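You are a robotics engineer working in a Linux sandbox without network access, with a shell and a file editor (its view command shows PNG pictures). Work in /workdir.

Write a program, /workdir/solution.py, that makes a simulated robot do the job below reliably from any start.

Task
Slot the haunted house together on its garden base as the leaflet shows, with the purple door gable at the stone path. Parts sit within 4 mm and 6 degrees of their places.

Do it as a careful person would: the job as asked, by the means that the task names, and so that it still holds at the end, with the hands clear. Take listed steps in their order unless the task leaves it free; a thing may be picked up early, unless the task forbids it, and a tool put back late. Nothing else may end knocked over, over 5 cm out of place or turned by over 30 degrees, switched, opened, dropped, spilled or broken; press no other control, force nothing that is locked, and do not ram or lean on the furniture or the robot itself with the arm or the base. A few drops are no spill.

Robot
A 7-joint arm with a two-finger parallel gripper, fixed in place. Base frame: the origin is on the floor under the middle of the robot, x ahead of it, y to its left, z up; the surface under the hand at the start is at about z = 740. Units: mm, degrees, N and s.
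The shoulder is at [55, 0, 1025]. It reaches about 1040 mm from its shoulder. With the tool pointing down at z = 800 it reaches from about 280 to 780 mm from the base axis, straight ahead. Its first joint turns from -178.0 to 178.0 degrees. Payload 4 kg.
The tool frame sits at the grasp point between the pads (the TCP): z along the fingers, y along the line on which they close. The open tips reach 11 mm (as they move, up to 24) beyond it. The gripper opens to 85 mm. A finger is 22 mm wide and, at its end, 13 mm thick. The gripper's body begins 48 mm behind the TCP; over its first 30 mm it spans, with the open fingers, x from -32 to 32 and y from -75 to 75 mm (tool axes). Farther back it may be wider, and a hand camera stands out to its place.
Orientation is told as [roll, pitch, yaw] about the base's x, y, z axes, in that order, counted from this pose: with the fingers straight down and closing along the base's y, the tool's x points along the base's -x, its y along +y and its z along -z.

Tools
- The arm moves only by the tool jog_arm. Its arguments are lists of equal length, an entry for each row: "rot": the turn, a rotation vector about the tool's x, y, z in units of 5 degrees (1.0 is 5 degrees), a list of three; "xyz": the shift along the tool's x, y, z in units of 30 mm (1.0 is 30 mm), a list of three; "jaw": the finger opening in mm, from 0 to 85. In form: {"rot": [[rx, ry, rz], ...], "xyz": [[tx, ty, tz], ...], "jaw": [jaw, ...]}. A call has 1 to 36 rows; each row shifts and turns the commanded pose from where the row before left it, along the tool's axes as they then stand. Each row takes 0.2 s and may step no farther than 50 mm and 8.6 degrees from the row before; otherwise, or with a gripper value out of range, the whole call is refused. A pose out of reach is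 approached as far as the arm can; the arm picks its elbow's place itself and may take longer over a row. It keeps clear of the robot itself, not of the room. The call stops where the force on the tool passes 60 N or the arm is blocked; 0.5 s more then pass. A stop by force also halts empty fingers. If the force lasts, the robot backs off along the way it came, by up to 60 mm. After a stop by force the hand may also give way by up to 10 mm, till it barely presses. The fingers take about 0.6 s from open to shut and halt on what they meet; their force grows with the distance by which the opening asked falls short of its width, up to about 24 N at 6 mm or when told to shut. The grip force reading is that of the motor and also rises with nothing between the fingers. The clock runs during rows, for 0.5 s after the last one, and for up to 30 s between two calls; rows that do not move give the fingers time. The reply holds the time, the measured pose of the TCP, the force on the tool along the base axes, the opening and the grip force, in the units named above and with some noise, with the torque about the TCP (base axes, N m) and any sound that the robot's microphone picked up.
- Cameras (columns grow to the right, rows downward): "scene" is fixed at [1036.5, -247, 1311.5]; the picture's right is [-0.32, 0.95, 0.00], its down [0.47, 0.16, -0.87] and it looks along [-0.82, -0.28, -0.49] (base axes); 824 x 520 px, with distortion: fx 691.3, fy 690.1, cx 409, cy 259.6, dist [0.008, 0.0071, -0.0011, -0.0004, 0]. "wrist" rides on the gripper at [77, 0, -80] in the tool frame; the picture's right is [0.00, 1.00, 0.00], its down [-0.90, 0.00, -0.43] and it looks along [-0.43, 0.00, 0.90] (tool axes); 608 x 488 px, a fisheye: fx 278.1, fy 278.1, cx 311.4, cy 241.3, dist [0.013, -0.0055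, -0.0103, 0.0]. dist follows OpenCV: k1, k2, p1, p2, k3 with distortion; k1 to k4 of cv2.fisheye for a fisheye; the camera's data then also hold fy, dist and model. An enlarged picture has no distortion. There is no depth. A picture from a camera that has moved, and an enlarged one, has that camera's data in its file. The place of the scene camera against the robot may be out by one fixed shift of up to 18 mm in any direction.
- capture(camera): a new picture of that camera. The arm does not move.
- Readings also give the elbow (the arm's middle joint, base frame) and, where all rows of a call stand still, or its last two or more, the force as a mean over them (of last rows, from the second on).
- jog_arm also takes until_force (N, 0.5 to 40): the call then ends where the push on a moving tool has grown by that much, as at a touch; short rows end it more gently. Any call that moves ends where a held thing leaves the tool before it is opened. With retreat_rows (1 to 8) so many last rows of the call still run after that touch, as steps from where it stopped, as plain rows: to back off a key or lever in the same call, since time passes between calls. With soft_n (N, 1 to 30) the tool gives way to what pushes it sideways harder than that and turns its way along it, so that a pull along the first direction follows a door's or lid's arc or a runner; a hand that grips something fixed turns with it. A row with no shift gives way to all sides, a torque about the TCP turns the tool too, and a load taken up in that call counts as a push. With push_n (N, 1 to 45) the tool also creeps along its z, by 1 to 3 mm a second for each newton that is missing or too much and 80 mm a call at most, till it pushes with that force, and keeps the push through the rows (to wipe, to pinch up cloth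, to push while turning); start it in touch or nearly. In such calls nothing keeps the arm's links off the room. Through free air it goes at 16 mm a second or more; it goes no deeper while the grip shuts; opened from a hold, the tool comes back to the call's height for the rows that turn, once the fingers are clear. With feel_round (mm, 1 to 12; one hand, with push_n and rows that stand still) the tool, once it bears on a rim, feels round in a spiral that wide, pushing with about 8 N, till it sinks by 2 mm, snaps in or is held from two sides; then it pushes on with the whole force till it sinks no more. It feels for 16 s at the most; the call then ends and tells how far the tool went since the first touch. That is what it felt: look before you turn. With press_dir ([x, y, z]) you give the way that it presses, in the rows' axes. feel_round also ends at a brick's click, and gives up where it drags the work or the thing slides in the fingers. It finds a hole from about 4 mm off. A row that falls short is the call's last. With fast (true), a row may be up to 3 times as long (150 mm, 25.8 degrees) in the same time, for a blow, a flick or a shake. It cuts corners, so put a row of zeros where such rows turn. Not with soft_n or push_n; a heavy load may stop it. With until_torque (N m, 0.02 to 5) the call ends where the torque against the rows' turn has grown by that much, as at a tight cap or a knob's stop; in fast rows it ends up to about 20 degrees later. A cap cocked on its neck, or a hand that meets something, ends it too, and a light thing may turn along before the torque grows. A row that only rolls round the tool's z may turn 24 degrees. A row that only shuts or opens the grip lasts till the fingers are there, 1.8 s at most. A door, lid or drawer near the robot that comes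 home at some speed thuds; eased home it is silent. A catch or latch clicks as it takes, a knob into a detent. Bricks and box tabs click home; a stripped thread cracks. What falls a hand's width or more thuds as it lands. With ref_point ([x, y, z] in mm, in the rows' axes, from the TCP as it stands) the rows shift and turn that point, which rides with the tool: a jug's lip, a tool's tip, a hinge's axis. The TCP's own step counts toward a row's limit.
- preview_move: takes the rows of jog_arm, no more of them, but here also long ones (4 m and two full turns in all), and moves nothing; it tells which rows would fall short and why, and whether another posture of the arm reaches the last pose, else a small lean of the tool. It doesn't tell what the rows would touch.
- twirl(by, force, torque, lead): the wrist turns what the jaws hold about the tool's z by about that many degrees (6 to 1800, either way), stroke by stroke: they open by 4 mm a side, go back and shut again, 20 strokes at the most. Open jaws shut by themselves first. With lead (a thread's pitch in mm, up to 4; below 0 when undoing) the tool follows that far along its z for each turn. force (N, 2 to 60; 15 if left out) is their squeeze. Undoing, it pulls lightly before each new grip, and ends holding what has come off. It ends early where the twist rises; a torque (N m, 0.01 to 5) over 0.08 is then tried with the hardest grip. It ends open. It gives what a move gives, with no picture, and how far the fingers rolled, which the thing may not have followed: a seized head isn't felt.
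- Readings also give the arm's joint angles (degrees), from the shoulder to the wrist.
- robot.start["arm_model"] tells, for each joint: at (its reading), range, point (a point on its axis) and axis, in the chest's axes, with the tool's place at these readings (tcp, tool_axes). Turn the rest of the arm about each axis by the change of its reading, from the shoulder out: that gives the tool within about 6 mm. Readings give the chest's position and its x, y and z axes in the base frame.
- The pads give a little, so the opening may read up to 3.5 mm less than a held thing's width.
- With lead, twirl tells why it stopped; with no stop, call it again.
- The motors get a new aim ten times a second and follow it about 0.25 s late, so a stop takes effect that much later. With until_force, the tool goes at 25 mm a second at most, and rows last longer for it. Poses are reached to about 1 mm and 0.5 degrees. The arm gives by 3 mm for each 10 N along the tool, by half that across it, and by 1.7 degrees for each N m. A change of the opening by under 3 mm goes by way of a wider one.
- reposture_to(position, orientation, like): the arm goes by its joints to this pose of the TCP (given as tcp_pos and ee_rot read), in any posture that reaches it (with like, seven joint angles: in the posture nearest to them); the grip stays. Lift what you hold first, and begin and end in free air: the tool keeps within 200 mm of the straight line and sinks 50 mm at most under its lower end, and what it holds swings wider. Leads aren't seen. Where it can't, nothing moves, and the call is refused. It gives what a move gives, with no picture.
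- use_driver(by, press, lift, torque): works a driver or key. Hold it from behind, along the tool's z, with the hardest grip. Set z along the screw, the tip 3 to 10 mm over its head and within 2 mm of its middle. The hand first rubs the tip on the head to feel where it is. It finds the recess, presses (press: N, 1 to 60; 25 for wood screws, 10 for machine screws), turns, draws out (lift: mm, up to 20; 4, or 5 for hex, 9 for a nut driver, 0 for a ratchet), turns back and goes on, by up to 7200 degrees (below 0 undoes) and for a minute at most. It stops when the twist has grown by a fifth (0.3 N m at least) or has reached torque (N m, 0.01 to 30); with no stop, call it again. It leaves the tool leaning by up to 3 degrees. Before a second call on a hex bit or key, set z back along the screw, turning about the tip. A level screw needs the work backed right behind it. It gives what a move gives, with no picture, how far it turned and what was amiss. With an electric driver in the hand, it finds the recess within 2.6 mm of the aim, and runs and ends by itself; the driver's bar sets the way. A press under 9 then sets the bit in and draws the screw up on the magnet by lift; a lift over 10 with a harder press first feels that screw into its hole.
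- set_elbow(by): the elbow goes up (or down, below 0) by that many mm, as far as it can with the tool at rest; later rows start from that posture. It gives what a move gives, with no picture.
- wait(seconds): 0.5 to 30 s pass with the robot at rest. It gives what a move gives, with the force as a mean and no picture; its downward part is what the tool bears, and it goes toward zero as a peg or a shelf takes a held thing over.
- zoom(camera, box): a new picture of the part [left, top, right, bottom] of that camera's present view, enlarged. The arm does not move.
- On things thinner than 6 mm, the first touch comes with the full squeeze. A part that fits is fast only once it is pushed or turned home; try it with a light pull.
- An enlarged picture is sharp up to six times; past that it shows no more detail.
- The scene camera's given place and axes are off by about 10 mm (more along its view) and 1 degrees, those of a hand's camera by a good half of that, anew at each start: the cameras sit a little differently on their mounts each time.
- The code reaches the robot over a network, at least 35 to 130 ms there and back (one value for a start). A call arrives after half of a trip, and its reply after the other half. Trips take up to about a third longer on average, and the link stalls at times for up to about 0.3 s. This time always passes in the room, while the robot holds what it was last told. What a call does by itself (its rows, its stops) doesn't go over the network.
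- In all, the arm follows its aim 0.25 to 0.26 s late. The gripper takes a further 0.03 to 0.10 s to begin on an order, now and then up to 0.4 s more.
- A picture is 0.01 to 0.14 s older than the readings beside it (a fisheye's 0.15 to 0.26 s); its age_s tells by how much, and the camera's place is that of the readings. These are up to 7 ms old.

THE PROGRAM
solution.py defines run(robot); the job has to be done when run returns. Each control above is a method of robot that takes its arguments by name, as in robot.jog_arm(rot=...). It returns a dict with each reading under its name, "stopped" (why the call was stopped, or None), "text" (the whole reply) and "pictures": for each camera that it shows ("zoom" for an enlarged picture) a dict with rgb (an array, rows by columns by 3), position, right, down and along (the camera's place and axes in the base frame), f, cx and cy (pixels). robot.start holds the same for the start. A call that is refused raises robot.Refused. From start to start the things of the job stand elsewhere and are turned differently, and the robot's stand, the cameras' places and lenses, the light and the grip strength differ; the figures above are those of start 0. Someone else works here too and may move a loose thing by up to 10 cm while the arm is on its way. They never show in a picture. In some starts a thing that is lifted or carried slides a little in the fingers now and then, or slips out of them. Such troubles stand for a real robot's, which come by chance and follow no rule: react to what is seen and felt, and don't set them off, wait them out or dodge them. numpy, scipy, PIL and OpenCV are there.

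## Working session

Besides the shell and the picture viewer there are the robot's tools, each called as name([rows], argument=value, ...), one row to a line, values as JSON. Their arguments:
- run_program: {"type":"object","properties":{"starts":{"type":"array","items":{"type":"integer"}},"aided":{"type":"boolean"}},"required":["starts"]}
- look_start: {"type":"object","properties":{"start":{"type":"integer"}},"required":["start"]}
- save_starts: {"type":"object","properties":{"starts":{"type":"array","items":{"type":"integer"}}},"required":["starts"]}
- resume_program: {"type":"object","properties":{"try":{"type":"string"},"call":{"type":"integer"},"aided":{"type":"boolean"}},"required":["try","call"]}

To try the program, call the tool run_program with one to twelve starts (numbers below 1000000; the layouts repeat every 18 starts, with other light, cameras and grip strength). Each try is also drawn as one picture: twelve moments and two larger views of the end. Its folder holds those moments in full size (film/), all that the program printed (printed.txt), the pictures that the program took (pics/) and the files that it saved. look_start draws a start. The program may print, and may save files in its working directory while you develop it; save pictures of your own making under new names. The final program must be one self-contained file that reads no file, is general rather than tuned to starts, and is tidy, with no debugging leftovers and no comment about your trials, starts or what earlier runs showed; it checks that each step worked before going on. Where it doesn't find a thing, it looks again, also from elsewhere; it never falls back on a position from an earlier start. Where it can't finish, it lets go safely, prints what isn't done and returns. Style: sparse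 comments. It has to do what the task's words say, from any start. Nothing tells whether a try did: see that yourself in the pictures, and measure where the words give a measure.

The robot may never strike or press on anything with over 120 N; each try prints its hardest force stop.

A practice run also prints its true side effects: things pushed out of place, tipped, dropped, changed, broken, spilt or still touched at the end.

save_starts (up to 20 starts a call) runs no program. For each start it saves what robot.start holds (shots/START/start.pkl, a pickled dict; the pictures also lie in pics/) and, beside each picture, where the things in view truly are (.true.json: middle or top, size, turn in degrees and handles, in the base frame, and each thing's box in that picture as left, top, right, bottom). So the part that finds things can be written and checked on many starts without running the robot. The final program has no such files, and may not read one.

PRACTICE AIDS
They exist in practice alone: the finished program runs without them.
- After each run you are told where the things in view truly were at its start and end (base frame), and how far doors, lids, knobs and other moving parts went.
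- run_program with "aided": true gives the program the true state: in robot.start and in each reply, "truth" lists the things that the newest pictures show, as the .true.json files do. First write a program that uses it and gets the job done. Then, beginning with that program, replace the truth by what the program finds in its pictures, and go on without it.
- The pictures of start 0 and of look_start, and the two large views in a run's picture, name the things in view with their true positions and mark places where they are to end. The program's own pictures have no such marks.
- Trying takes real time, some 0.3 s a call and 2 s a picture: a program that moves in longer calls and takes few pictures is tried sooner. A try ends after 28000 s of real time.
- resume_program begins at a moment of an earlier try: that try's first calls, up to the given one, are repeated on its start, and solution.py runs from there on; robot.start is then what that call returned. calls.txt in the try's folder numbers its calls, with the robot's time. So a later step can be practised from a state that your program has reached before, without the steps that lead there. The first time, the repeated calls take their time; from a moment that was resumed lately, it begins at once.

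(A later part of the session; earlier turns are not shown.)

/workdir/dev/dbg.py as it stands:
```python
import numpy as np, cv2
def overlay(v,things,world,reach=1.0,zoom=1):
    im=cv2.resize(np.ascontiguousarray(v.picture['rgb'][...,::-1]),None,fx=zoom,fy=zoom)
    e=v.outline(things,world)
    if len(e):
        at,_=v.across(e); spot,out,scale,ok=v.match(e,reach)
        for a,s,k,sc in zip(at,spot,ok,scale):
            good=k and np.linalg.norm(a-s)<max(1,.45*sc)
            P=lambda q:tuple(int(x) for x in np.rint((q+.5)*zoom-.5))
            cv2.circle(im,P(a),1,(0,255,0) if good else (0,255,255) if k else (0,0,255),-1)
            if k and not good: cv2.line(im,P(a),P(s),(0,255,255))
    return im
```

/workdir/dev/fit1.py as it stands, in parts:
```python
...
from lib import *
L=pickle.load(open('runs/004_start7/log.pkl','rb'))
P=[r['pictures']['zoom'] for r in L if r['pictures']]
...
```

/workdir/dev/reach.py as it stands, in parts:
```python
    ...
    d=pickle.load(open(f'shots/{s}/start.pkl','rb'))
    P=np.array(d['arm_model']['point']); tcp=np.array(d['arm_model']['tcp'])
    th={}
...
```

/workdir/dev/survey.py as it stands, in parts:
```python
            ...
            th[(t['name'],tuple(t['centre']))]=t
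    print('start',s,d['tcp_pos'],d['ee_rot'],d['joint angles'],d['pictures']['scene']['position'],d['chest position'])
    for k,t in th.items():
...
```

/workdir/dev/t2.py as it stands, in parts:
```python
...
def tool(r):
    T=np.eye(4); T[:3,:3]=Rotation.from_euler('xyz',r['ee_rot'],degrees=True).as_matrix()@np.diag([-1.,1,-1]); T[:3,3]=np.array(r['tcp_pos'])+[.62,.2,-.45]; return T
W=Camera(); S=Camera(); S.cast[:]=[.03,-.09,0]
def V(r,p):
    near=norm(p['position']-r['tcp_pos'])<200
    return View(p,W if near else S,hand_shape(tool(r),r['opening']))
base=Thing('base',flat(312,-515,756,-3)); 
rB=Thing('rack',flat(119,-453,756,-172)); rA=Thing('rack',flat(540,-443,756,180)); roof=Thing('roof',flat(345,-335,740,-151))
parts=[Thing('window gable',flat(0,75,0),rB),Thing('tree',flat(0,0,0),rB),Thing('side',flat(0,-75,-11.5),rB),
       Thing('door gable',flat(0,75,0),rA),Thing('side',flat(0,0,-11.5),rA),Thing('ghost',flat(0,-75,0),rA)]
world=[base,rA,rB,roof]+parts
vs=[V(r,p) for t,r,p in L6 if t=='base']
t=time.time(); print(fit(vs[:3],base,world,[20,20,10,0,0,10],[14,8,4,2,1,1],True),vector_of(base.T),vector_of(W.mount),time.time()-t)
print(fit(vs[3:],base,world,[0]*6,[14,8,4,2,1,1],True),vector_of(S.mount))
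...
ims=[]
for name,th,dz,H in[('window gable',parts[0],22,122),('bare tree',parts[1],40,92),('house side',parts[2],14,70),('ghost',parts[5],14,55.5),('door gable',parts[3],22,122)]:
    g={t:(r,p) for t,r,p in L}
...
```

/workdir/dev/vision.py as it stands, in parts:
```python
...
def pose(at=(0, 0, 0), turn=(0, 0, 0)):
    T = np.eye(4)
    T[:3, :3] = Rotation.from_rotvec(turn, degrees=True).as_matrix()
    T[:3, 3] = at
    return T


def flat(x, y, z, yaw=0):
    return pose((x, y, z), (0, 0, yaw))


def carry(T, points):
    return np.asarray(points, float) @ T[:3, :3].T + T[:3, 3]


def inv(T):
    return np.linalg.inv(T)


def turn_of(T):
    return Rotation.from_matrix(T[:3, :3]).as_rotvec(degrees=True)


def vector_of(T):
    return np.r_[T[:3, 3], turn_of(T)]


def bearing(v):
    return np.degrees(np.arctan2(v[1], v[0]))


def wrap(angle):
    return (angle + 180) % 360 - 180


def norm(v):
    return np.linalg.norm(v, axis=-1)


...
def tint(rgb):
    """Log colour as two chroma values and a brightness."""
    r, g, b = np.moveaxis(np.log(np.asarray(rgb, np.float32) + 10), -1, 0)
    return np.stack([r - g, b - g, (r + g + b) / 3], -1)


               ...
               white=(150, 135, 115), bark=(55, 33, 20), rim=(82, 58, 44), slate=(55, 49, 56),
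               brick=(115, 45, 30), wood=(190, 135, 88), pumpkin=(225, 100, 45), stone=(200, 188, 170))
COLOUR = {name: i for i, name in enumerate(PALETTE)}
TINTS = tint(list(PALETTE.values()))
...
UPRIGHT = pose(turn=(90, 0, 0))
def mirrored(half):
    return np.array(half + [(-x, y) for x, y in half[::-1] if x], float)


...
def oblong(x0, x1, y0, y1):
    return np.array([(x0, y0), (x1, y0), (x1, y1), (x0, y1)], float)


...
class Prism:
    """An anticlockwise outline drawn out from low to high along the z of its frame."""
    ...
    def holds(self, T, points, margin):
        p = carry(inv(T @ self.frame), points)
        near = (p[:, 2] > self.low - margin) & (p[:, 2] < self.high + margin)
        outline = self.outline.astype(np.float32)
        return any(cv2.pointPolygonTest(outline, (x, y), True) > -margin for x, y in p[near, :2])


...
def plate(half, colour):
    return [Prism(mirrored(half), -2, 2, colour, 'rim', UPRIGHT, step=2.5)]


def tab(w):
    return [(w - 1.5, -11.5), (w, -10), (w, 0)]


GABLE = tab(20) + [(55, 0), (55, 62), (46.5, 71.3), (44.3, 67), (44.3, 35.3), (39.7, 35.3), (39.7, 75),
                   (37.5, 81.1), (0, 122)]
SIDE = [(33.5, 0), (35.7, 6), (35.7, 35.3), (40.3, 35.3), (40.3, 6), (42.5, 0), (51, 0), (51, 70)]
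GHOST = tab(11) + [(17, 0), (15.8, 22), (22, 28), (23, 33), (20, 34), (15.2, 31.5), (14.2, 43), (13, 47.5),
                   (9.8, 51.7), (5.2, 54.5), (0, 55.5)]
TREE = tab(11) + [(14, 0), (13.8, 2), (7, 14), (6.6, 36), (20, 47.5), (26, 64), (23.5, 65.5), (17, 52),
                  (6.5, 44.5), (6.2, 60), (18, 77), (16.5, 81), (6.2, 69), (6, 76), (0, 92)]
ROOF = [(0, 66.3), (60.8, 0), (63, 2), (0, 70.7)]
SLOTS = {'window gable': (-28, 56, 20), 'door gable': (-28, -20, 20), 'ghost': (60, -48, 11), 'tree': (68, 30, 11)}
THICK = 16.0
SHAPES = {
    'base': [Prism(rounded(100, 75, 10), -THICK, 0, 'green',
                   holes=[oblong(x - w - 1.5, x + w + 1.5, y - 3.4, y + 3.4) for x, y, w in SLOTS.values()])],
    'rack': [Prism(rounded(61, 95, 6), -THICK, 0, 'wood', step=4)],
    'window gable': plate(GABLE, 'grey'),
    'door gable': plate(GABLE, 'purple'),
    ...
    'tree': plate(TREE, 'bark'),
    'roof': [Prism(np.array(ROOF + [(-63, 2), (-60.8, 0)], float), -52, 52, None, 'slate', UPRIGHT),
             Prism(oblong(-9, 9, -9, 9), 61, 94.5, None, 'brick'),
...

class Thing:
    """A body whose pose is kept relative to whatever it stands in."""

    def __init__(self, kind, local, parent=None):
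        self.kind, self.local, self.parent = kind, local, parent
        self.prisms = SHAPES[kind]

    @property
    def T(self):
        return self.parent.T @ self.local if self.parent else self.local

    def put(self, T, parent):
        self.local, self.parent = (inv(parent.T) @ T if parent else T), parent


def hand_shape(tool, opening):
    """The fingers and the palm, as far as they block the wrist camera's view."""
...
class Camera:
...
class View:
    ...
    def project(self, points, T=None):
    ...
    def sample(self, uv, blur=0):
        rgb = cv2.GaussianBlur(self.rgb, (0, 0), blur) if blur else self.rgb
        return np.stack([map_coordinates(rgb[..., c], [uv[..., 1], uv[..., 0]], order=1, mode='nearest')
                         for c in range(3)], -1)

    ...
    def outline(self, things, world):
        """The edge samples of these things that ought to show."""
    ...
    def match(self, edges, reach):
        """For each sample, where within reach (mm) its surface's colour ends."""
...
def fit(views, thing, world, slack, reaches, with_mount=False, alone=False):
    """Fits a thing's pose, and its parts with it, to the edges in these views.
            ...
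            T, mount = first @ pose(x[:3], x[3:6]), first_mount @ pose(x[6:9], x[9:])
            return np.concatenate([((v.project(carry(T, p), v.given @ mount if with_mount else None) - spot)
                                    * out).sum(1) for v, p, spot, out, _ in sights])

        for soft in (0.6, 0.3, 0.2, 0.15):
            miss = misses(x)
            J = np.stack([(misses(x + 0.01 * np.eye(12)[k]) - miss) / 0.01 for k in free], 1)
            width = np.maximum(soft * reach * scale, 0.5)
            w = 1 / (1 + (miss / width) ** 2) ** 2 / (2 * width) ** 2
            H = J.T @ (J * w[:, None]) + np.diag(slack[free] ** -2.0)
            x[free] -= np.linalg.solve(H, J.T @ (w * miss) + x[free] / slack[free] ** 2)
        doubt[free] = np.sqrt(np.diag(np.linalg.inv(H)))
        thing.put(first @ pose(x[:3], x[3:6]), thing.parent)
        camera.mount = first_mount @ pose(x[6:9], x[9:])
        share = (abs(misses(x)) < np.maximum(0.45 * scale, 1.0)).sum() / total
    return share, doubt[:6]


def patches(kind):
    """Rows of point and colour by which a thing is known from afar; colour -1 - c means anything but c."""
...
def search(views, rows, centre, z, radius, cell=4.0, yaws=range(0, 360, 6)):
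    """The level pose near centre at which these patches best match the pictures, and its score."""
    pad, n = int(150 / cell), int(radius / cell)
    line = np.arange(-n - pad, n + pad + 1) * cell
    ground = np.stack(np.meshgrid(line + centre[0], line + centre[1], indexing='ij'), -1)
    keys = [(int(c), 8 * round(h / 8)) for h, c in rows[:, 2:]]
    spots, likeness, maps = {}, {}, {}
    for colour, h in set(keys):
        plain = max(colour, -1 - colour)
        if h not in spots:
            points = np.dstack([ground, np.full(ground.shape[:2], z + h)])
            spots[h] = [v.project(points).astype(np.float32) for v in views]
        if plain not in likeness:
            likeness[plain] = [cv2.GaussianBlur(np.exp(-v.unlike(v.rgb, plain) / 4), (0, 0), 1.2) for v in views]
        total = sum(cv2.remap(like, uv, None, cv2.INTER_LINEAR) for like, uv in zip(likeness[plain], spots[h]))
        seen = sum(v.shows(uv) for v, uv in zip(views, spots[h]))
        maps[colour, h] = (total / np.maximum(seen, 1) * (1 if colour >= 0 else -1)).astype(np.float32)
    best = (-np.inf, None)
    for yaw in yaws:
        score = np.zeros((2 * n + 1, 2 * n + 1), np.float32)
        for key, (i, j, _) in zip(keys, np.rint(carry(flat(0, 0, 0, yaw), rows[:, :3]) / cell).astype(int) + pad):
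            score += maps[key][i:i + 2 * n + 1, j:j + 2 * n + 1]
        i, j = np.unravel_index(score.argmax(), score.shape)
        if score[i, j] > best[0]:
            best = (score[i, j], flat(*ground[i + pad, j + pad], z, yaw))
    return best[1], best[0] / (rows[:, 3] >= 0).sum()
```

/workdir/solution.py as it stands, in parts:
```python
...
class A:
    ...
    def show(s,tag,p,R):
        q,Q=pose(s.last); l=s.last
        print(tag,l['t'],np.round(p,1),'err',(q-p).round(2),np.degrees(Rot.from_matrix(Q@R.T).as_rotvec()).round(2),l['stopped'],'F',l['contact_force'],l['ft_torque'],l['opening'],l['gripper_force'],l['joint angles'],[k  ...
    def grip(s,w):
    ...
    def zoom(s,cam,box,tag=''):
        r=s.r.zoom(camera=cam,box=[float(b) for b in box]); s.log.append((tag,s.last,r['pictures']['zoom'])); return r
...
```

View /workdir/dev/m.png

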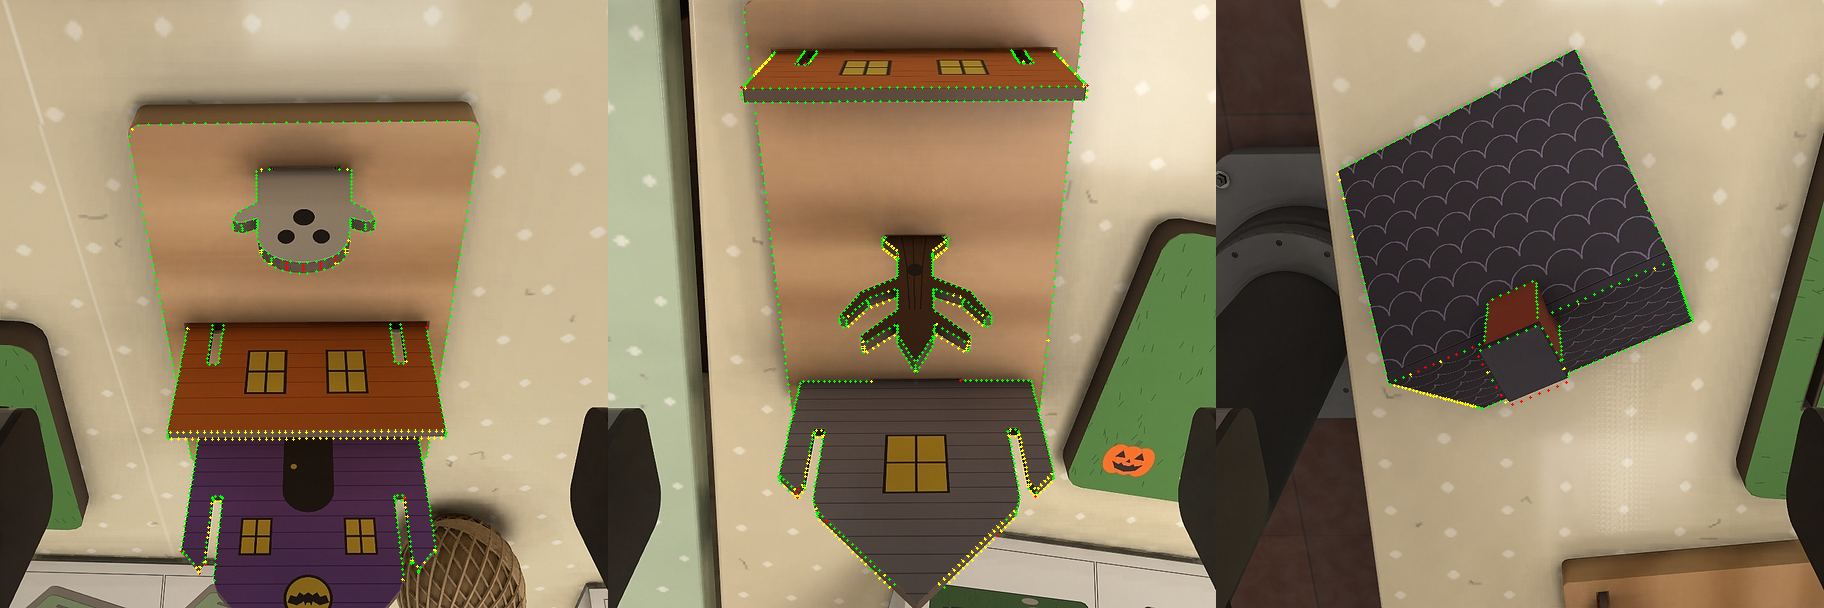

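```bash
cd /workdir; python3 - <<'E'
s=open('dev/vision.py').read()
s=s.replace("""            w = 1 / (1 + (miss / width) ** 2) ** 2 / (2 * width) ** 2
""","""            w = 1 / (1 + (miss / width) ** 2) ** 2
""")
open('dev/vision.py','w').write(s)
E
cat > dev/t3.py <<'E'
import sys; sys.path.insert(0,'dev')
src=open('dev/t2.py').read()
exec(src[:src.index("t=time.time(); print(fit(vs[:3]")])
from scipy.optimize import least_squares
import vision
L4=pickle.load(open('runs/004_start7/log.pkl','rb'))
v4=[View(r['pictures']['zoom'],W,hand_shape(tool(r0),85)) for r0,r in zip(L4[::2],L4[1::2])]
print(fit(vs[:3]+v4,base,world,[20,20,10,0,0,10],[14,8,4,2,1,1],True),vector_of(base.T),vector_of(W.mount))
W0=W.mount
for idx in ([0,1,2],[3,5,6],[4,5,6],[3,4,5],[6,8]):
    W.mount=np.eye(4); b2=Thing('base',flat(312,-515,756,-3))
    r=fit([(vs[:3]+v4)[i] for i in idx],b2,[b2],[20,20,10,0,0,10],[14,8,4,2,1,1],True); print(idx,r,vector_of(b2.T),vector_of(W.mount))
W.mount=W0
print(fit(vs[3:],base,world,[0]*6,[20,14,8,4,2,1,1],True),vector_of(S.mount))
z=base.T[2,3]
for t in (rA,rB): t.local[2,3]=z
roof.local[2,3]=z-16
VA=[V(r,p) for t,r,p in L6 if t=='rackA'];VB=[V(r,p) for t,r,p in L6 if t=='rackB'];VR=[V(r,p) for t,r,p in L6 if t=='roof']
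print(fit(VA,rA,world,[20,20,0,0,0,10],[10,5,2,1]),fit(VB,rB,world,[20,20,0,0,0,10],[10,5,2,1]),fit(VR,roof,world,[20,20,0,0,0,10],[10,5,2,1]))
g={t:(r,p) for t,r,p in L}
def shape_fit(kind,half,colour,obs):
    half=np.array(half,float); h0=half.copy()
    for reach in (1.5,1,.7,.7,.5):
        SHAPES[kind]=plate([tuple(p) for p in half],colour); D=[]
        for th,views,w in obs:
            th.prisms=SHAPES[kind]
            fit(views,th,w,[2,2,1,2,1,1] ,[reach],alone=True)
            for v in views:
                e=v.outline([th],w); e=e[abs((e[:,3:6]@th.T[:3,:3])[:,1])<.5]; spot,out,sc,ok=v.match(e,reach)
                e,spot,out,sc=e[ok],spot[ok],out[ok],sc[ok]
                loc=carry(inv(th.T),e[:,:3]); full=mirrored([tuple(p) for p in half]); a=full; b=np.roll(full,-1,0)
                q=loc[:,[0,2]][:,None]; t=(((q-a)*(b-a)).sum(-1)/((b-a)**2).sum(-1)).clip(0,1); k=norm(a+t[...,None]*(b-a)-q).argmin(1)
                D.append((v,th.T,k,t[np.arange(len(k)),k],loc[:,1],spot,out,sc))
        mask=np.ones_like(half); mask[h0[:,0]==0,0]=0
        def res(x):
            hh=half+x.reshape(-1,2)*mask; full=mirrored([tuple(p) for p in hh]); b=np.roll(full,-1,0); R=[]
            for v,T,k,t,y,spot,out,sc in D:
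                p=full[k]+t[:,None]*(b[k]-full[k]); R.append(((v.project(carry(T,np.c_[p[:,0],y,p[:,1]]))-spot)*out).sum(1)/sc)
            return np.concatenate(R+[((hh-h0)*.15).ravel()])
        r=least_squares(res,np.zeros(half.size),loss='cauchy',f_scale=.25*reach); half=half+r.x.reshape(-1,2)*mask
    print(kind,[tuple(p) for p in half.round(1).tolist()],np.median(abs(r.fun)))
    for th,_,_ in obs: print('   ',vector_of(th.local) if th.parent else '')
def held(name,kind,dz,H):
    r,p=g[name+' held']; h=Thing(kind,tool(r)@pose(turn=(0,-15 if 'door' in name else 0,0))@pose((0,0,H-dz),(180,0,0)))
    v=V(*g[name]); print(fit([v],h,[h],[5,.1,5,.1,5,.1],[4,2,1,1])[0]); return (h,[v],[h])
shape_fit('door gable',GABLE,'purple',[(parts[3],VA[:1],world),held('door gable','door gable',22,122)])
shape_fit('window gable',GABLE,'grey',[(parts[0],VB,world),held('window gable','window gable',22,122)])
shape_fit('side',SIDE,'orange',[(parts[4],VA[:1],world),(parts[2],VB[:1],world),held('house side','side',14,70)])
shape_fit('ghost',GHOST,'white',[(parts[5],VA,world),held('ghost','ghost',14,55.5)])
shape_fit('tree',TREE,'bark',[(parts[1],VB,world),held('bare tree','tree',40,92)])
# roof corners by triangulation
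k=608/450
obs={'eave':[(1,568.5-450,56.5),(1,787-450,57),(2,107,80),(2,357,80),(2,129,245),(2,333,245),(3,115,119),(3,342,120),(3,114,307),(3,340,307)],
'ridge':[(1,113,253),(1,343,253),(2,232,326),(3,229,86),(3,228,334)],
'cap':[(1,203.5,279),(1,252.5,279),(1,204.5,313),(1,252.5,313),(2,208,269),(2,256.5,269),(2,209,305),(2,255,305),(3,203,182),(3,255,182),(3,202,235),(3,255,235)]}
for n,x0 in(('eave',[63,52,2]),('ridge',[0,52,70]),('cap',[10,10,97])):
    def res(x):
        P=np.array([[sx*x[0],sy*x[1],x[2]] for sx in(1,-1) for sy in(1,-1)]); R=[]
        for i,u,v in obs[n]:
            d=VR[i].project(carry(roof.T,P))-(np.array([u,v])+.5)*k+.5; R.append(d[norm(d).argmin()])
        return np.concatenate(R)
    r=least_squares(res,x0); print(n,r.x,abs(r.fun).max())
print(np.median(tint(VR[3].rgb[250:300,280:330]).reshape(-1,3),0),VR[3].rgb[280,300],TINTS[COLOUR['slate']])
E
python3 dev/t3.py
```

```text
(np.float64(0.9706997587038952), array([0.02, 0.02, 0.08, 0.  , 0.  , 0.14])) [ 315.6  -517.89  755.47    0.      0.     -5.  ] [-1.21  6.6   5.05 -0.02  0.07 -0.19]
[0, 1, 2] (np.float64(0.9786802030456853), array([0.04, 0.03, 0.14, 0.  , 0.  , 0.29])) [ 315.63 -518.02  755.24    0.      0.     -5.28] [-0.75  6.1   5.38 -0.1  -0.05  0.07]
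[3, 5, 6] (np.float64(0.9579487179487179), array([0.07, 0.06, 0.19, 0.  , 0.  , 0.37])) [ 315.62 -517.99  755.27    0.      0.     -5.07] [-0.4   6.48  5.19 -0.03 -0.08 -0.15]
[4, 5, 6] (np.float64(0.9741468459152016), array([0.06, 0.06, 0.19, 0.  , 0.  , 0.36])) [ 315.64 -517.87  755.24    0.      0.     -5.13] [-0.48  6.58  5.26  0.   -0.09 -0.1 ]
[3, 4, 5] (np.float64(0.9573804573804574), array([0.09, 0.09, 0.4 , 0.  , 0.  , 0.27])) [ 315.48 -517.96  755.87    0.      0.     -5.06] [-0.59  6.49  4.6  -0.06 -0.03 -0.14]
[6, 8] (np.float64(0.9765100671140939), array([1.35, 1.24, 6.06, 0.  , 0.  , 0.4 ])) [ 316.18 -518.26  757.55    0.      0.     -5.26] [-0.48  7.34  2.91  0.05 -0.03  0.05]
(np.float64(0.9700598802395209), array([0., 0., 0., 0., 0., 0.])) [ 4.36  5.75 -2.91 -0.45 -0.56 -0.5 ]
(np.float64(0.8780487804878049), array([0.02, 0.03, 0.  , 0.  , 0.  , 0.02])) (np.float64(0.8430132259919494), array([0.01, 0.03, 0.  , 0.  , 0.  , 0.02])) (np.float64(0.8410404624277457), array([0.03, 0.03, 0.  , 0.  , 0.  , 0.04]))
0.8105263157894737
door gable [(17.8, -11.5), (20.0, -9.3), (20.4, 0.0), (55.0, 0.0), (55.1, 62.0), (46.9, 70.6), (44.4, 66.6), (44.1, 35.2), (39.7, 35.2), (39.8, 75.3), (37.6, 81.0), (0.0, 122.0)] 0.037893243856743974
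    [ 0.02 75.23  0.13 -0.06 -0.05  0.03]
    
0.8861538461538462
window gable [(17.8, -11.5), (19.9, -9.3), (20.1, -0.0), (55.0, -0.3), (54.9, 61.8), (46.6, 70.9), (43.4, 63.0), (44.3, 34.8), (39.7, 35.0), (39.6, 75.8), (38.8, 79.4), (0.0, 121.8)] 0.07001248209572859
    [ 0.08 75.49  0.45  0.58 -0.06  0.21]
    
0.96875
side [(33.0, -0.0), (35.6, 6.0), (35.6, 35.5), (40.5, 35.5), (40.4, 6.0), (43.0, -0.0), (51.0, -0.1), (51.0, 70.0)] 0.018693776849247758
    [  0.07  -0.11 -11.6    0.03  -0.05   0.02]
    [  0.04 -74.91 -12.17   0.04  -0.08  -0.03]
    
0.9583333333333334
ghost [(8.8, -11.5), (11.0, -9.2), (11.0, 0.4), (17.0, 0.5), (15.7, 21.7), (22.1, 28.0), (23.1, 33.1), (20.1, 34.1), (15.2, 31.7), (14.3, 43.9), (12.8, 48.1), (10.1, 51.7), (5.4, 54.7), (0.0, 55.7)] 0.0226570890853535
    [  0.05 -74.86  -0.34  -0.25  -0.12   0.02]
    
0.532258064516129
tree [(9.0, -11.2), (10.9, -8.9), (11.2, 0.3), (13.6, 0.3), (13.7, 2.1), (6.9, 13.9), (6.5, 36.5), (19.8, 47.8), (25.7, 64.2), (23.8, 65.5), (16.8, 51.7), (6.4, 44.9), (6.2, 60.3), (17.9, 77.0), (16.9, 81.1), (6.0, 68.6), (6.1, 75.7), (0.0, 91.8)] 0.04358058139867563
    [ 0.04 -1.96  1.55 -0.7  -0.1   0.02]
    
eave [62.54 51.81  2.27] 1.9641089669974008
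ridge [ 0.34 51.86 70.49] 1.874553351688121
cap [ 9.74  9.82 97.25] 3.1362686890929012
[0.06 0.04 4.41] [75. 69. 71.] [0.1  0.11 4.15]
```

```bash
cd /workdir; python3 - <<'E'
s=open('dev/vision.py').read()
a=s.index("def tab(w):"); b=s.index("SLOTS = ")
s=s[:a]+'''def tab(w):
    return [(w - 2.2, -11.5), (w, -9.3), (w, 0)]


GABLE = tab(20) + [(55, 0), (55, 62), (46.8, 70.9), (44.3, 66.6), (44.3, 35.2), (39.7, 35.2), (39.7, 75.3),
                   (37.6, 81), (0, 122)]
SIDE = [(33.1, 0), (35.6, 6), (35.6, 35.5), (40.4, 35.5), (40.4, 6), (42.9, 0), (51, 0), (51, 70)]
GHOST = tab(11) + [(17, 0), (15.7, 21.4), (22, 27.7), (23, 32.8), (20, 33.8), (15.2, 31.4), (14.3, 43.6),
                   (12.8, 47.8), (10.1, 51.4), (5.4, 54.4), (0, 55.4)]
TREE = tab(11) + [(13.8, 0), (13.7, 2), (6.9, 13.9), (6.5, 36.3), (19.9, 47.7), (25.8, 64.1), (23.7, 65.5),
                  (16.9, 51.8), (6.4, 44.7), (6.2, 60.2), (17.9, 77), (16.7, 81), (6.1, 68.8), (6, 75.8), (0, 92)]
ROOF = [(0, 66.1), (60.6, 0), (62.8, 2.1), (0, 70.5), (-62.8, 2.1), (-60.6, 0)]
'''+s[b:]
a=s.index("    'roof': ["); b=s.index("class Thing")
s=s[:a]+'''    'roof': [Prism(np.array(ROOF), -52, 52, None, 'slate', UPRIGHT),
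             Prism(oblong(-9, 9, -9, 9), 61, 94.8, None, 'brick'),
             Prism(oblong(-10, 10, -10, 10), 94.8, 97.3, 'cap')],
}


'''+s[b:]
s=s.replace("brick=(115, 45, 30),","cap=(72, 66, 70), brick=(115, 45, 30),")
open('dev/vision.py','w').write(s)
E
cat > dev/task.py <<'E'


# ---------------------------------------------------------------- moving

DOWN = pose(turn=(180, 0, 0))
REACH = 728.0


class Trouble(Exception):
    pass


def raised(T, height):
    return pose((0, 0, height)) @ T


def corners(thing):
    return np.vstack([carry(p.frame, np.c_[p.outline, np.full(len(p.outline), z)])
                      for p in thing.prisms for z in (p.low, p.high)])


class Arm:
    def __init__(self, robot):
        self.robot, self.now = robot, robot.start
        self.offset = np.zeros(3)
        self.jaw = min(85.0, self.now['opening'])
        self.aim = self.T
        model = self.now['arm_model']
        self.shoulder = np.array([*model['point'][0][:2], 0]) + self.now['chest position']
        self.hand = norm(np.subtract(model['tcp'], model['point'][5]))
        self.lens = inv(self.T) @ View(self.now['pictures']['wrist'], None).given

    @property
    def T(self):
        """The measured pose of the tool, in the frame in which the wrist camera's place is given."""
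        T = pose(self.now['tcp_pos'] + self.offset)
        T[:3, :3] = Rotation.from_euler('xyz', self.now['ee_rot'], degrees=True).as_matrix() @ np.diag([-1, 1, -1])
        return T

    def align(self, tools, lenses):
        """Separates the camera's place on the hand from the offset between the two readings."""
        A = np.vstack([np.c_[T[:3, :3], np.eye(3)] for T in tools] + [np.c_[np.zeros((3, 3)), 0.1 * np.eye(3)]])
        b = np.concatenate([L[:3, 3] - T[:3, 3] for T, L in zip(tools, lenses)] + [np.zeros(3)])
        x = np.linalg.lstsq(A, b, rcond=None)[0]
        self.lens[:3, 3] = x[:3]
        self.offset = self.offset + x[3:]
        self.aim = pose(x[3:]) @ self.aim

    def stretch(self, T):
        return norm(T[:3, 3] - self.hand * T[:3, 2] - self.shoulder)

    def twist(self, T):
        """How far the wrist is rolled from having the camera on the far side."""
        return wrap(bearing(T[:, 1]) + 90 - bearing(T[:3, 3] - self.shoulder))

    def drawn_in(self, T, limit=REACH - 8):
        wrist = T[:3, 3] - self.hand * T[:3, 2] - self.shoulder
        excess = norm(wrist[:2]) - np.sqrt(max(limit ** 2 - wrist[2] ** 2, 0))
        return pose((*(-wrist[:2] / norm(wrist[:2]) * max(excess, 0)), 0)) @ T

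    def jog(self, poses, **options):
        """Runs through these poses. Returns why it stopped, if it did."""
        for k in range(0, len(poses), 36):
            chain = [self.aim] + poses[k:k + 36]
            steps = [inv(a) @ b for a, b in zip(chain, chain[1:])]
            self.now = self.robot.jog_arm(rot=[(turn_of(s) / 5).tolist() for s in steps],
                                          xyz=[(s[:3, 3] / 30).tolist() for s in steps],
                                          jaw=[float(self.jaw)] * len(steps), **options)
            if self.now['stopped']:
                self.aim = self.T
                return self.now['stopped']
            self.aim = chain[-1]
        return None

    def path(self, a, b, step, eased=True):
        """Poses from a to b, rolling the way that keeps the wrist off its stop."""
        swing = self.twist(b) - self.twist(a) + wrap(bearing(b[:3, 3] - self.shoulder) - bearing(a[:3, 3] - self.shoulder))
        rest = turn_of(inv(a) @ flat(0, 0, 0, -swing) @ b)
        n = max(norm(b[:3, 3] - a[:3, 3]) / step, (abs(swing) + norm(rest)) / 8)
        n = int(np.ceil(n * 1.25 + 2 if eased else n + 1e-6))
        speed = np.minimum(1, np.minimum(np.arange(n) + 0.3, np.arange(n)[::-1] + 0.1) / 1.7) if eased else np.ones(n)
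        poses = []
        for t in np.cumsum(speed) / speed.sum():
            T = flat(0, 0, 0, t * swing) @ a @ pose(turn=t * rest)
            T[:3, 3] = a[:3, 3] + t * (b[:3, 3] - a[:3, 3])
            poses.append(T)
        return poses

    def move(self, T, step=30):
        stop = self.jog(self.path(self.aim, T, step))
        if stop:
            raise Trouble('the arm was stopped: ' + stop)

    def travel(self, T, height):
        """Up to this height, across and down to T."""
        a, b = (raised(P, max(0, height - P[2, 3])) for P in (self.aim, T))
        legs = self.path(self.aim, a, 30) * (a[2, 3] > self.aim[2, 3] + 1) + self.path(a, b, 42)
        legs += self.path(b, T, 30) * (b[2, 3] > T[2, 3] + 1)
        stop = self.jog([self.drawn_in(P, max(REACH - 8, min(self.stretch(self.aim), REACH), self.stretch(T))) for P in legs])
        if stop:
            raise Trouble('the arm was stopped: ' + stop)

    def creep(self, T, force, step):
        """Goes straight to T unless something is touched first. Returns whether it was."""
        return self.jog(self.path(self.aim, T, step, eased=False), until_force=force) is not None

    def settle(self, T, point=(0, 0, 0), within=0.6, tries=8):
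        """Brings a point that rides with the tool to where T puts it."""
        for attempt in range(tries):
            askew = inv(T) @ self.T
            askew[:3, 3] = 0
            goal = T if norm(turn_of(askew)) > 0.6 else T @ pose(point - carry(askew, point))
            miss = carry(self.T, point) - carry(T, point)
            if norm(turn_of(askew)) < 0.6 and norm(miss[:2]) < within * (1 + attempt / 8) and abs(miss[2]) < 1.5:
                return
            if attempt:
                slip = inv(self.aim) @ self.T
                self.aim = self.aim @ pose(0.5 * slip[:3, 3], turn_of(slip) * (abs(turn_of(slip)) > 0.33))
            self.jog(self.path(self.aim, goal, 5, eased=False) + [goal @ pose((0, 0, 0.02))])

    def grip(self, opening):
        self.jaw = opening
        self.jog([self.aim])
        return self.now['opening']


# ---------------------------------------------------------------- the job

LEVEL = [15, 15, 0, 0, 0, 10]
COARSE = [10, 6, 3, 1.5, 1]
RACKS = [[('window gable', 75, 0), ('tree', 0, 0), ('side', -75, -12)],
         [('door gable', 75, 0), ('side', 0, -12), ('ghost', -75, 0)]]
HOUSE = flat(-28, 18, 0)
SEATS = {**{kind: [flat(x, y, 0)] for kind, (x, y, _) in SLOTS.items()},
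         'roof': [HOUSE @ flat(0, 0, 55.9, yaw) for yaw in (0, 180)],
         'side': [HOUSE @ flat(x, 0, 0, yaw) for x in (-42, 42) for yaw in (90, -90)]}
STEPS = ['window gable', 'door gable', 'side', 'side', 'roof', 'ghost', 'tree']
# Height of the grasp point on a part, and the lift after which it is free of its place.
HOLD_AT = {'window gable': 100, 'door gable': 100, 'side': 62, 'roof': 94, 'ghost': 45, 'tree': 62}
FREE_AT = {'window gable': 11.5, 'door gable': 11.5, 'side': 80, 'roof': 8, 'ghost': 11.5, 'tree': 11.5}
HAND = np.array([(x, y, z) for x in (-20, 0, 20) for y in (-25, 25) for z in (-25, 0)]
                + [(x, y, z) for x in (-32, -16, 0, 16, 32) for y in (-66, -33, 0, 33, 66) for z in (-48, -80)]
                + [(x, y, z) for x in (50, 75, 100) for y in (-25, 0, 25) for z in (-65, -100)], float)


class Job:
    def __init__(self, robot):
        self.robot, self.arm = robot, Arm(robot)
        self.wrist, self.scene = Camera(), Camera()
        self.world, self.done = [], []
        self.base = self.held = None

    # -- looking

    def picture(self, points=None):
        """A wrist picture: the whole view, or enlarged round these points."""
        blockers = hand_shape(self.arm.T, self.arm.now['opening'])
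        if points is None:
            return View(self.robot.capture(camera='wrist')['pictures']['wrist'], self.wrist, blockers)
        whole = View(self.robot.start['pictures']['wrist'], self.wrist)
        uv = whole.project(points, self.arm.T @ self.arm.lens @ self.wrist.mount)
        low, high = np.clip([uv.min(0), uv.max(0)], whole.size / 2 - 190, whole.size / 2 + 190)
        half = max((high - low).max() / 2 + 8, 50)
        middle = np.clip((low + high) / 2, half, whole.size - half)
        box = [int(v) for v in (*(middle - half), *(middle + half))]
        return View(self.robot.zoom(camera='wrist', box=box)['pictures']['zoom'], self.wrist, blockers)

    def extent(self, thing, margin=0):
        points = np.vstack([carry(t.T, corners(t)) for t in self.world if thing in (t, t.parent)])
        return np.vstack([points + d for d in margin * np.array([(1, 0, 0), (-1, 0, 0), (0, 1, 0), (0, -1, 0)])])

    def signature(self, thing):
        rows = [patches(thing.kind)]
        for part in self.world:
            if part.parent is thing:
                rows.append(patches(part.kind))
                rows[-1][:, :3] = carry(part.local, rows[-1][:, :3])
        return np.vstack(rows)

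    def find(self, thing, views, centre, radius):
        """Searches the views for a thing that stands on the table."""
        before = thing.T
        T, score = search(views, self.signature(thing), centre, before[2, 3], radius)
        thing.put(T, None)
        share, _ = fit(views, thing, self.world, LEVEL, COARSE)
        print(f'find {thing.kind} {score:.2f} {share:.2f}', vector_of(thing.T).round(1))  #DEBUG
        if score < 0.25 or share < 0.4:
            thing.put(before, None)
            return False
        return True

    def overlook(self, centre, out, aside, twist, lean=0, height=205):
        """Takes the hand to a viewpoint, given along and across the line from the shoulder to centre."""
        ray = flat(*centre[:3], bearing(centre[:3] - self.arm.shoulder))
        T = self.arm.drawn_in(ray @ flat(out, aside, height, twist) @ DOWN @ pose(turn=(0, lean, 0)), REACH - 30)
        self.arm.travel(T, T[2, 3] - 10)
        self.arm.jog([self.arm.aim])

    def find_base(self):
        start = self.robot.start
        top = 740 + THICK
        view = View(start['pictures']['scene'], self.scene)
        T, score = search([view], patches('base'), self.arm.shoulder, top, 850, 8, range(0, 360, 10))
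        self.base = Thing('base', T)
        self.world.append(self.base)
        return T

    def survey(self):
        arm, base = self.arm, None
        centre = self.find_base()[:3, 3]
        base = self.base
        stations = [(-110, 110, 100, 0), (-40, 0, 0, 22), (-110, -110, -100, 0)]
        if arm.twist(arm.T) < 0:
            stations.reverse()
        wide, close, tools = [], [], []
        for station in stations:
            self.overlook(centre, *station)
            wide.append(self.picture())
            if not close:
                base.put(search(wide, patches('base'), centre, centre[2], 200)[0], None)
            close.append(self.picture(self.extent(base, 20)))
            tools.append(arm.T)
        arm.align(tools, [v.given for v in close])
        base.put(search(wide, patches('base'), centre, centre[2], 200)[0], None)
        lawn = carry(base.T, [row[:3] for row in patches('base') if row[3] == COLOUR['green']])
        self.wrist.cast = np.median([tint(v.sample(v.project(lawn))) for v in close], (0, 1)) - TINTS[COLOUR['green']]
        share, doubt = fit(close, base, self.world, [20, 20, 15, 0, 0, 10], [16, 12, 8, 4, 2, 1, 1], with_mount=True)
        print('calib', round(share, 2), doubt.round(2), vector_of(base.T).round(2), vector_of(self.wrist.mount).round(2), arm.offset.round(2), self.wrist.cast.round(2))  #DEBUG
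        top = base.T[2, 3]
        for load in RACKS:
            rack = Thing('rack', flat(0, 0, top))
            self.world += [rack] + [Thing(kind, flat(0, y, z), rack) for kind, y, z in load]
            self.find(rack, wide, base.T[:2, 3], 450)
        roof = Thing('roof', flat(0, 0, top - THICK))
        self.world.append(roof)
        self.find(roof, wide, base.T[:2, 3], 450)

    def relocate(self, thing):
        """Measures a thing on the table from where the hand is. Returns the picture used."""
        before = thing.T
        view = self.picture(self.extent(thing, 10))
        share, doubt = fit([view], thing, self.world, LEVEL, [6, 3, 1.5, 1])
        print(f'  relocate {thing.kind} {share:.2f}', doubt.round(2), vector_of(inv(before) @ thing.T).round(2))  #DEBUG
        if share > 0.5:
            return view
        thing.put(before, None)
        if not self.find(thing, [self.picture()], before[:2, 3], 140):
            raise Trouble(f'the {thing.kind} is not in view')
        view = self.picture(self.extent(thing, 10))
        fit([view], thing, self.world, LEVEL, [3, 1.5, 1])
        return view

    # -- planning

    def clearance(self, T, skip):
        points = carry(T, HAND)
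        return not any(p.holds(t.T, points, 5) for t in self.world if t is not skip for p in t.prisms)

    def open_seats(self, kind):
        taken = [part.local[:3, 3] for part in self.done if part.kind == kind]
        return [seat for seat in SEATS[kind] if all(norm(seat[:3, 3] - p) > 20 for p in taken)]

    def plan(self, kind):
        """The cheapest part, grasp and seat: within reach at both ends and clear of the rest."""
        arm, options = self.arm, []
        for part in self.world:
            if part.kind != kind or part in self.done:
                continue
            for seat in self.open_seats(kind):
                for yaw in (0, 90, 180, 270) if kind == 'roof' else (0, 180):
                    for lean in range(-32, 33, 4):
                        grasp = flat(0, 0, HOLD_AT[kind], yaw) @ DOWN @ pose(turn=(0, lean, 0))
                        take, give = part.T @ grasp, self.base.T @ seat @ grasp
                        stretch = np.array([arm.stretch(raised(take, 20)), arm.stretch(raised(give, FREE_AT[kind] + 10))])
                        twist = np.abs([arm.twist(take), arm.twist(give)])
                        cost = (abs(lean) * (3 if kind == 'roof' else 1) + 0.05 * twist.sum()
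                                + 1.5 * np.maximum(stretch - REACH + 25, 0).sum() + 50 * np.maximum(stretch - REACH, 0).sum()
                                + 2 * np.maximum(twist - 140, 0).sum() + 100 * np.maximum(twist - 172, 0).sum()
                                + 25 * (yaw % 180 == 90))
                        options.append((cost, part, grasp, seat, take, give))
        for cost, part, grasp, seat, take, give in sorted(options, key=lambda o: o[0]):
            if self.clearance(take, part) and self.clearance(give, part):
                print(f'plan {kind} cost {cost:.0f} grasp', vector_of(grasp @ inv(DOWN)).round(), 'stretch', round(arm.stretch(take)), round(arm.stretch(give)), 'twist', round(arm.twist(take)), round(arm.twist(give)))  #DEBUG
                return part, grasp, seat
        raise Trouble(f'no way to handle the {kind}')

    def ceiling(self, goal):
        """The tool height that clears everything on the way to goal."""
        a, b = self.arm.T[:2, 3], goal[:2, 3]
        way = a + np.linspace(0, 1, 20)[:, None] * (b - a)
        top = self.base.T[2, 3] + 60
        for thing in self.world:
            if thing is not self.held:
                points = carry(thing.T, corners(thing))
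                if norm(points[:, None, :2] - way).min() < 140:
                    top = max(top, points[:, 2].max())
        hang = 30 if self.held is None else self.arm.T[2, 3] - carry(self.held.T, corners(self.held))[:, 2].min()
        return top + hang + 14

    def travel(self, goal):
        self.arm.travel(goal, self.ceiling(goal))

    # -- handling

    def pick(self, kind):
        arm = self.arm
        width = 20 if kind == 'roof' else 4
        for _ in range(4):
            part, grasp, seat = self.plan(kind)
            stand, expected = part.parent or part, part.T
            arm.jaw = width + 28
            above = corners(part)[:, 2].max() - HOLD_AT[kind] + 36
            self.travel(arm.drawn_in(raised(part.T @ grasp, above), REACH))
            arm.jog([arm.aim])
            view = self.relocate(stand)
            if part is not stand:
                share, doubt = fit([view], part, self.world, [0.3, 0.5, 0, 1, 0, 0.5], [2, 1, 1])
                print(f'  part {share:.2f}', doubt.round(2), vector_of(part.local).round(2))  #DEBUG
            if norm(part.T[:3, 3] - expected[:3, 3]) < 6 and norm(turn_of(inv(expected) @ part.T)) < 5:
                break
        goal = part.T @ grasp
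        if arm.creep(goal, 6, 5):
            arm.move(raised(arm.aim, 40))
            raise Trouble(f'something is in the way over the {kind}')
        arm.settle(goal, within=0.8, tries=5)
        opening = arm.grip(0)
        print('  grip', opening, arm.now['gripper_force'], vector_of(inv(goal) @ arm.T).round(2))  #DEBUG
        if abs(opening - width) > 0.25 * width + 0.5:
            arm.grip(width + 28)
            arm.move(raised(arm.aim, 50))
            raise Trouble(f'the grip missed the {kind}')
        stand = part.parent
        self.held = part
        part.put(part.T, arm)
        part.put(arm.T @ self.between_pads(part.local), arm)
        self.measure_hold()
        arm.creep(raised(arm.aim, 17), 8, 4)
        return part, seat

    def between_pads(self, hold):
        """The nearest pose in the hand that the flat pads allow."""
        k = np.argmax(abs(hold[1, :2]))
        square = np.cross(hold[:3, k] * np.sign(hold[1, k]), (0, 1, 0))
        centre = carry(hold, (0, 0, HOLD_AT[self.held.kind]))
        return pose(centre * (1, 0, 1), np.degrees(square)) @ pose(-centre) @ hold

    def measure_hold(self):
        part = self.held
        before = part.local
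        points = corners(part)
        view = self.picture(carry(part.T, points[carry(part.local, points)[:, 0] > 5]))
        slack = [3, 3, 3, 3, 3, 3] if part.kind == 'roof' else [3, 0.3, 3, 0.3, 3, 0.3]
        share, doubt = fit([view], part, self.world, slack, [3, 1.5, 0.7, 0.5, 0.5])
        print(f'  hold {share:.2f}', doubt.round(2), vector_of(inv(before) @ part.local).round(2))  #DEBUG
        return share

    def insert(self, part, seat):
        arm, base, kind = self.arm, self.base, part.kind
        free = FREE_AT[kind]

        def seated():
            return base.T @ seat @ inv(part.local)

        self.travel(raised(seated(), free + 12))
        for attempt in range(6):
            arm.jog([arm.aim])
            if arm.now['opening'] < 2:
                raise Trouble(f'the {kind} slipped out of the fingers')
            self.relocate(base)
            self.measure_hold()
            hook(self, 'hover')  #DEBUG
            goal = seated()
            if norm(goal[:2, 3] - arm.T[:2, 3]) > 10:
                self.travel(raised(goal, free + 12))
                continue
            tip = carry(part.local, (0, 0, corners(part)[:, 2].min()))
            arm.move(raised(goal, free + 3))
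            arm.settle(raised(goal, free + 3), tip)
            print('  entry', (inv(base.T @ seat) @ part.T @ [0, 0, -11.5, 1]).round(2), turn_of(inv(base.T @ seat) @ part.T).round(2))  #DEBUG
            if free > 30:
                arm.creep(raised(arm.aim, 12 - free), 4, 3)
            touched = arm.creep(raised(arm.aim, goal[2, 3] - arm.aim[2, 3] - 3), 4, 1.5)
            error = vector_of(inv(base.T @ seat) @ part.T)
            print('  down', touched, error.round(2), arm.now['contact_force'], arm.now['stopped'])  #DEBUG
            if error[2] < 1.5:
                return
            arm.move(raised(goal, free + 12), 8)
        raise Trouble(f'the {kind} would not go in')

    def release(self, part):
        arm = self.arm
        part.put(part.T, self.base)
        self.held = None
        arm.grip(arm.now['opening'] + 20)
        arm.move(arm.drawn_in(raised(arm.aim, corners(part)[:, 2].max() - HOLD_AT[part.kind] + 40), REACH), 15)

    def check(self, part, seat):
        self.arm.jog([self.arm.aim])
        part.local = seat
        view = self.relocate(self.base)
        share, doubt = fit([view], part, self.world, [1, 1, 1, 2, 1, 1], [3, 1.5, 1, 1])
        print(f'  check {share:.2f}', doubt.round(2), vector_of(inv(seat) @ part.local).round(2))  #DEBUG
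        self.done.append(part)

    def build(self):
        self.survey()
        for kind in STEPS:
            part, seat = self.pick(kind)
            self.insert(part, seat)
            self.release(part)
            self.check(part, seat)
        self.overlook(self.base.T[:3, 3], -150, 0, 0, height=260)


def run(robot):
    job = Job(robot)
    try:
        job.build()
    except Trouble as trouble:
        print('Not done:', trouble)
E
cat > dev/tail.py <<'E'


# ======== debugging only
import pickle, time, traceback
np.set_printoptions(suppress=True, linewidth=200)
_LOG = []
_SEEN = {}


class _Spy:
    def __init__(self, robot):
        self._r, self.start, self.Refused, self.n, self.last = robot, robot.start, robot.Refused, 0, robot.start

    def __getattr__(self, name):
        def call(**kw):
            r = getattr(self._r, name)(**kw)
            self.n += 1
            if 'tcp_pos' in r:
                self.last = r
            for line in r['text'].split('\n'):
                if any(w in line for w in ('sound', 'heard', 'micro', 'thud', 'click', 'short', 'left the')):
                    print('    !!', self.n, line[:250])
            _LOG.append(dict(n=self.n, name=name, kw=kw, last={k: v for k, v in self.last.items() if k not in ('pictures', 'text', 'truth')}, text=r['text'],
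                             truth=r.get('truth'), pic={c: {k: v for k, v in p.items() if k != 'rgb'} for c, p in r['pictures'].items()}))
            return r
        return call


def hook(job, what):
    pass


_print = print
_spy = None


def print(*a):
    _print(f'[{_spy.n if _spy else 0} {_spy.last["t"] if _spy else 0:.0f}s]', *a)


_run = run


def run(robot):
    global _spy
    _spy = _Spy(robot)
    t = time.time()
    try:
        _run(_spy)
    except Exception:
        _print(traceback.format_exc())
    finally:
        pickle.dump(_LOG, open('log.pkl', 'wb'))
        _print('real', round(time.time() - t), 'cpu', round(time.process_time()))
E
cat > dev/mk.sh <<'E'
#!/bin/bash
cd /workdir
if [ "$1" = final ]; then cat dev/vision.py dev/task.py | grep -v '#DEBUG' > solution.py; else cat dev/vision.py dev/task.py dev/tail.py > solution.py; fi
python3 -m py_compile solution.py
E
chmod +x dev/mk.sh; dev/mk.sh
```

```text
(no output)
```

run_program(starts=[7], aided=true)

```text
start 7: the program ran to its end; ended at 0 s after 0 calls; force stops 0; side effects: none; picture: runs/007_start7/film.png
truly, at the start (base frame, mm): garden base middle [315.0, -518.0, 748.0], turned -5.0 degrees; door gable middle [541.0, -521.0, 811.0], turned 178.0 degrees; window gable middle [124.0, -526.0, 811.0], turned -174.0 degrees; bare tree middle [116.0, -451.0, 796.0], turned -174.0 degrees; ghost middle [546.0, -371.0, 778.0], turned 178.0 degrees; house side middle [543.0, -446.0, 779.0], turned 178.0 degrees; house side middle [107.0, -377.0, 779.0], turned -174.0 degrees; house roof middle [343.0, -332.0, 789.0], turned -154.0 degrees; slotted block middle [116.0, -451.0, 748.0], turned -174.0 degrees; leaflet middle [334.0, -748.0, 873.0], turned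 175.0 degrees; slotted block middle [543.0, -446.0, 748.0], turned 178.0 degrees
truly, at the end (base frame, mm): garden base middle [315.0, -518.0, 748.0], turned -5.0 degrees; door gable middle [541.0, -521.0, 811.0], turned 178.0 degrees; window gable middle [124.0, -526.0, 811.0], turned -174.0 degrees; bare tree middle [116.0, -451.0, 796.0], turned -174.0 degrees; ghost middle [546.0, -371.0, 778.0], turned 178.0 degrees; house side middle [543.0, -446.0, 779.0], turned 178.0 degrees; house side middle [107.0, -377.0, 779.0], turned -174.0 degrees; house roof middle [343.0, -332.0, 789.0], turned -154.0 degrees; slotted block middle [116.0, -451.0, 748.0], turned -174.0 degrees; leaflet middle [334.0, -748.0, 873.0], turned 175.0 degrees; slotted block middle [543.0, -446.0, 748.0], turned 178.0 degrees
Traceback (most recent call last):
  File "solution.py", line 870, in run
    _run(_spy)
    ~~~~^^^^^^
  File "solution.py", line 819, in run
    job.build()
    ~~~~~~~~~^^
  File "solution.py", line 807, in build
    self.survey()
    ~~~~~~~~~~~^^
  File "solution.py", line 618, in survey
    self.overlook(centre, *station)
    ~~~~~~~~~~~~~^^^^^^^^^^^^^^^^^^
  File "solution.py", line 597, in overlook
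    self.arm.travel(T, T[2, 3] - 10)
    ~~~~~~~~~~~~~~~^^^^^^^^^^^^^^^^^
  File "solution.py", line 498, in travel
    legs = self.path(self.aim, a, 30) * (a[2, 3] > self.aim[2, 3] + 1) + self.path(a, b, 42)
           ~~~~~~~~~~~~~~~~~~~~~~~~~~~^~~~~~~~~~~~~~~~~~~~~~~~~~~~~~~~
TypeError: can't multiply sequence by non-int of type 'numpy.bool'

real 0 cpu 1
```

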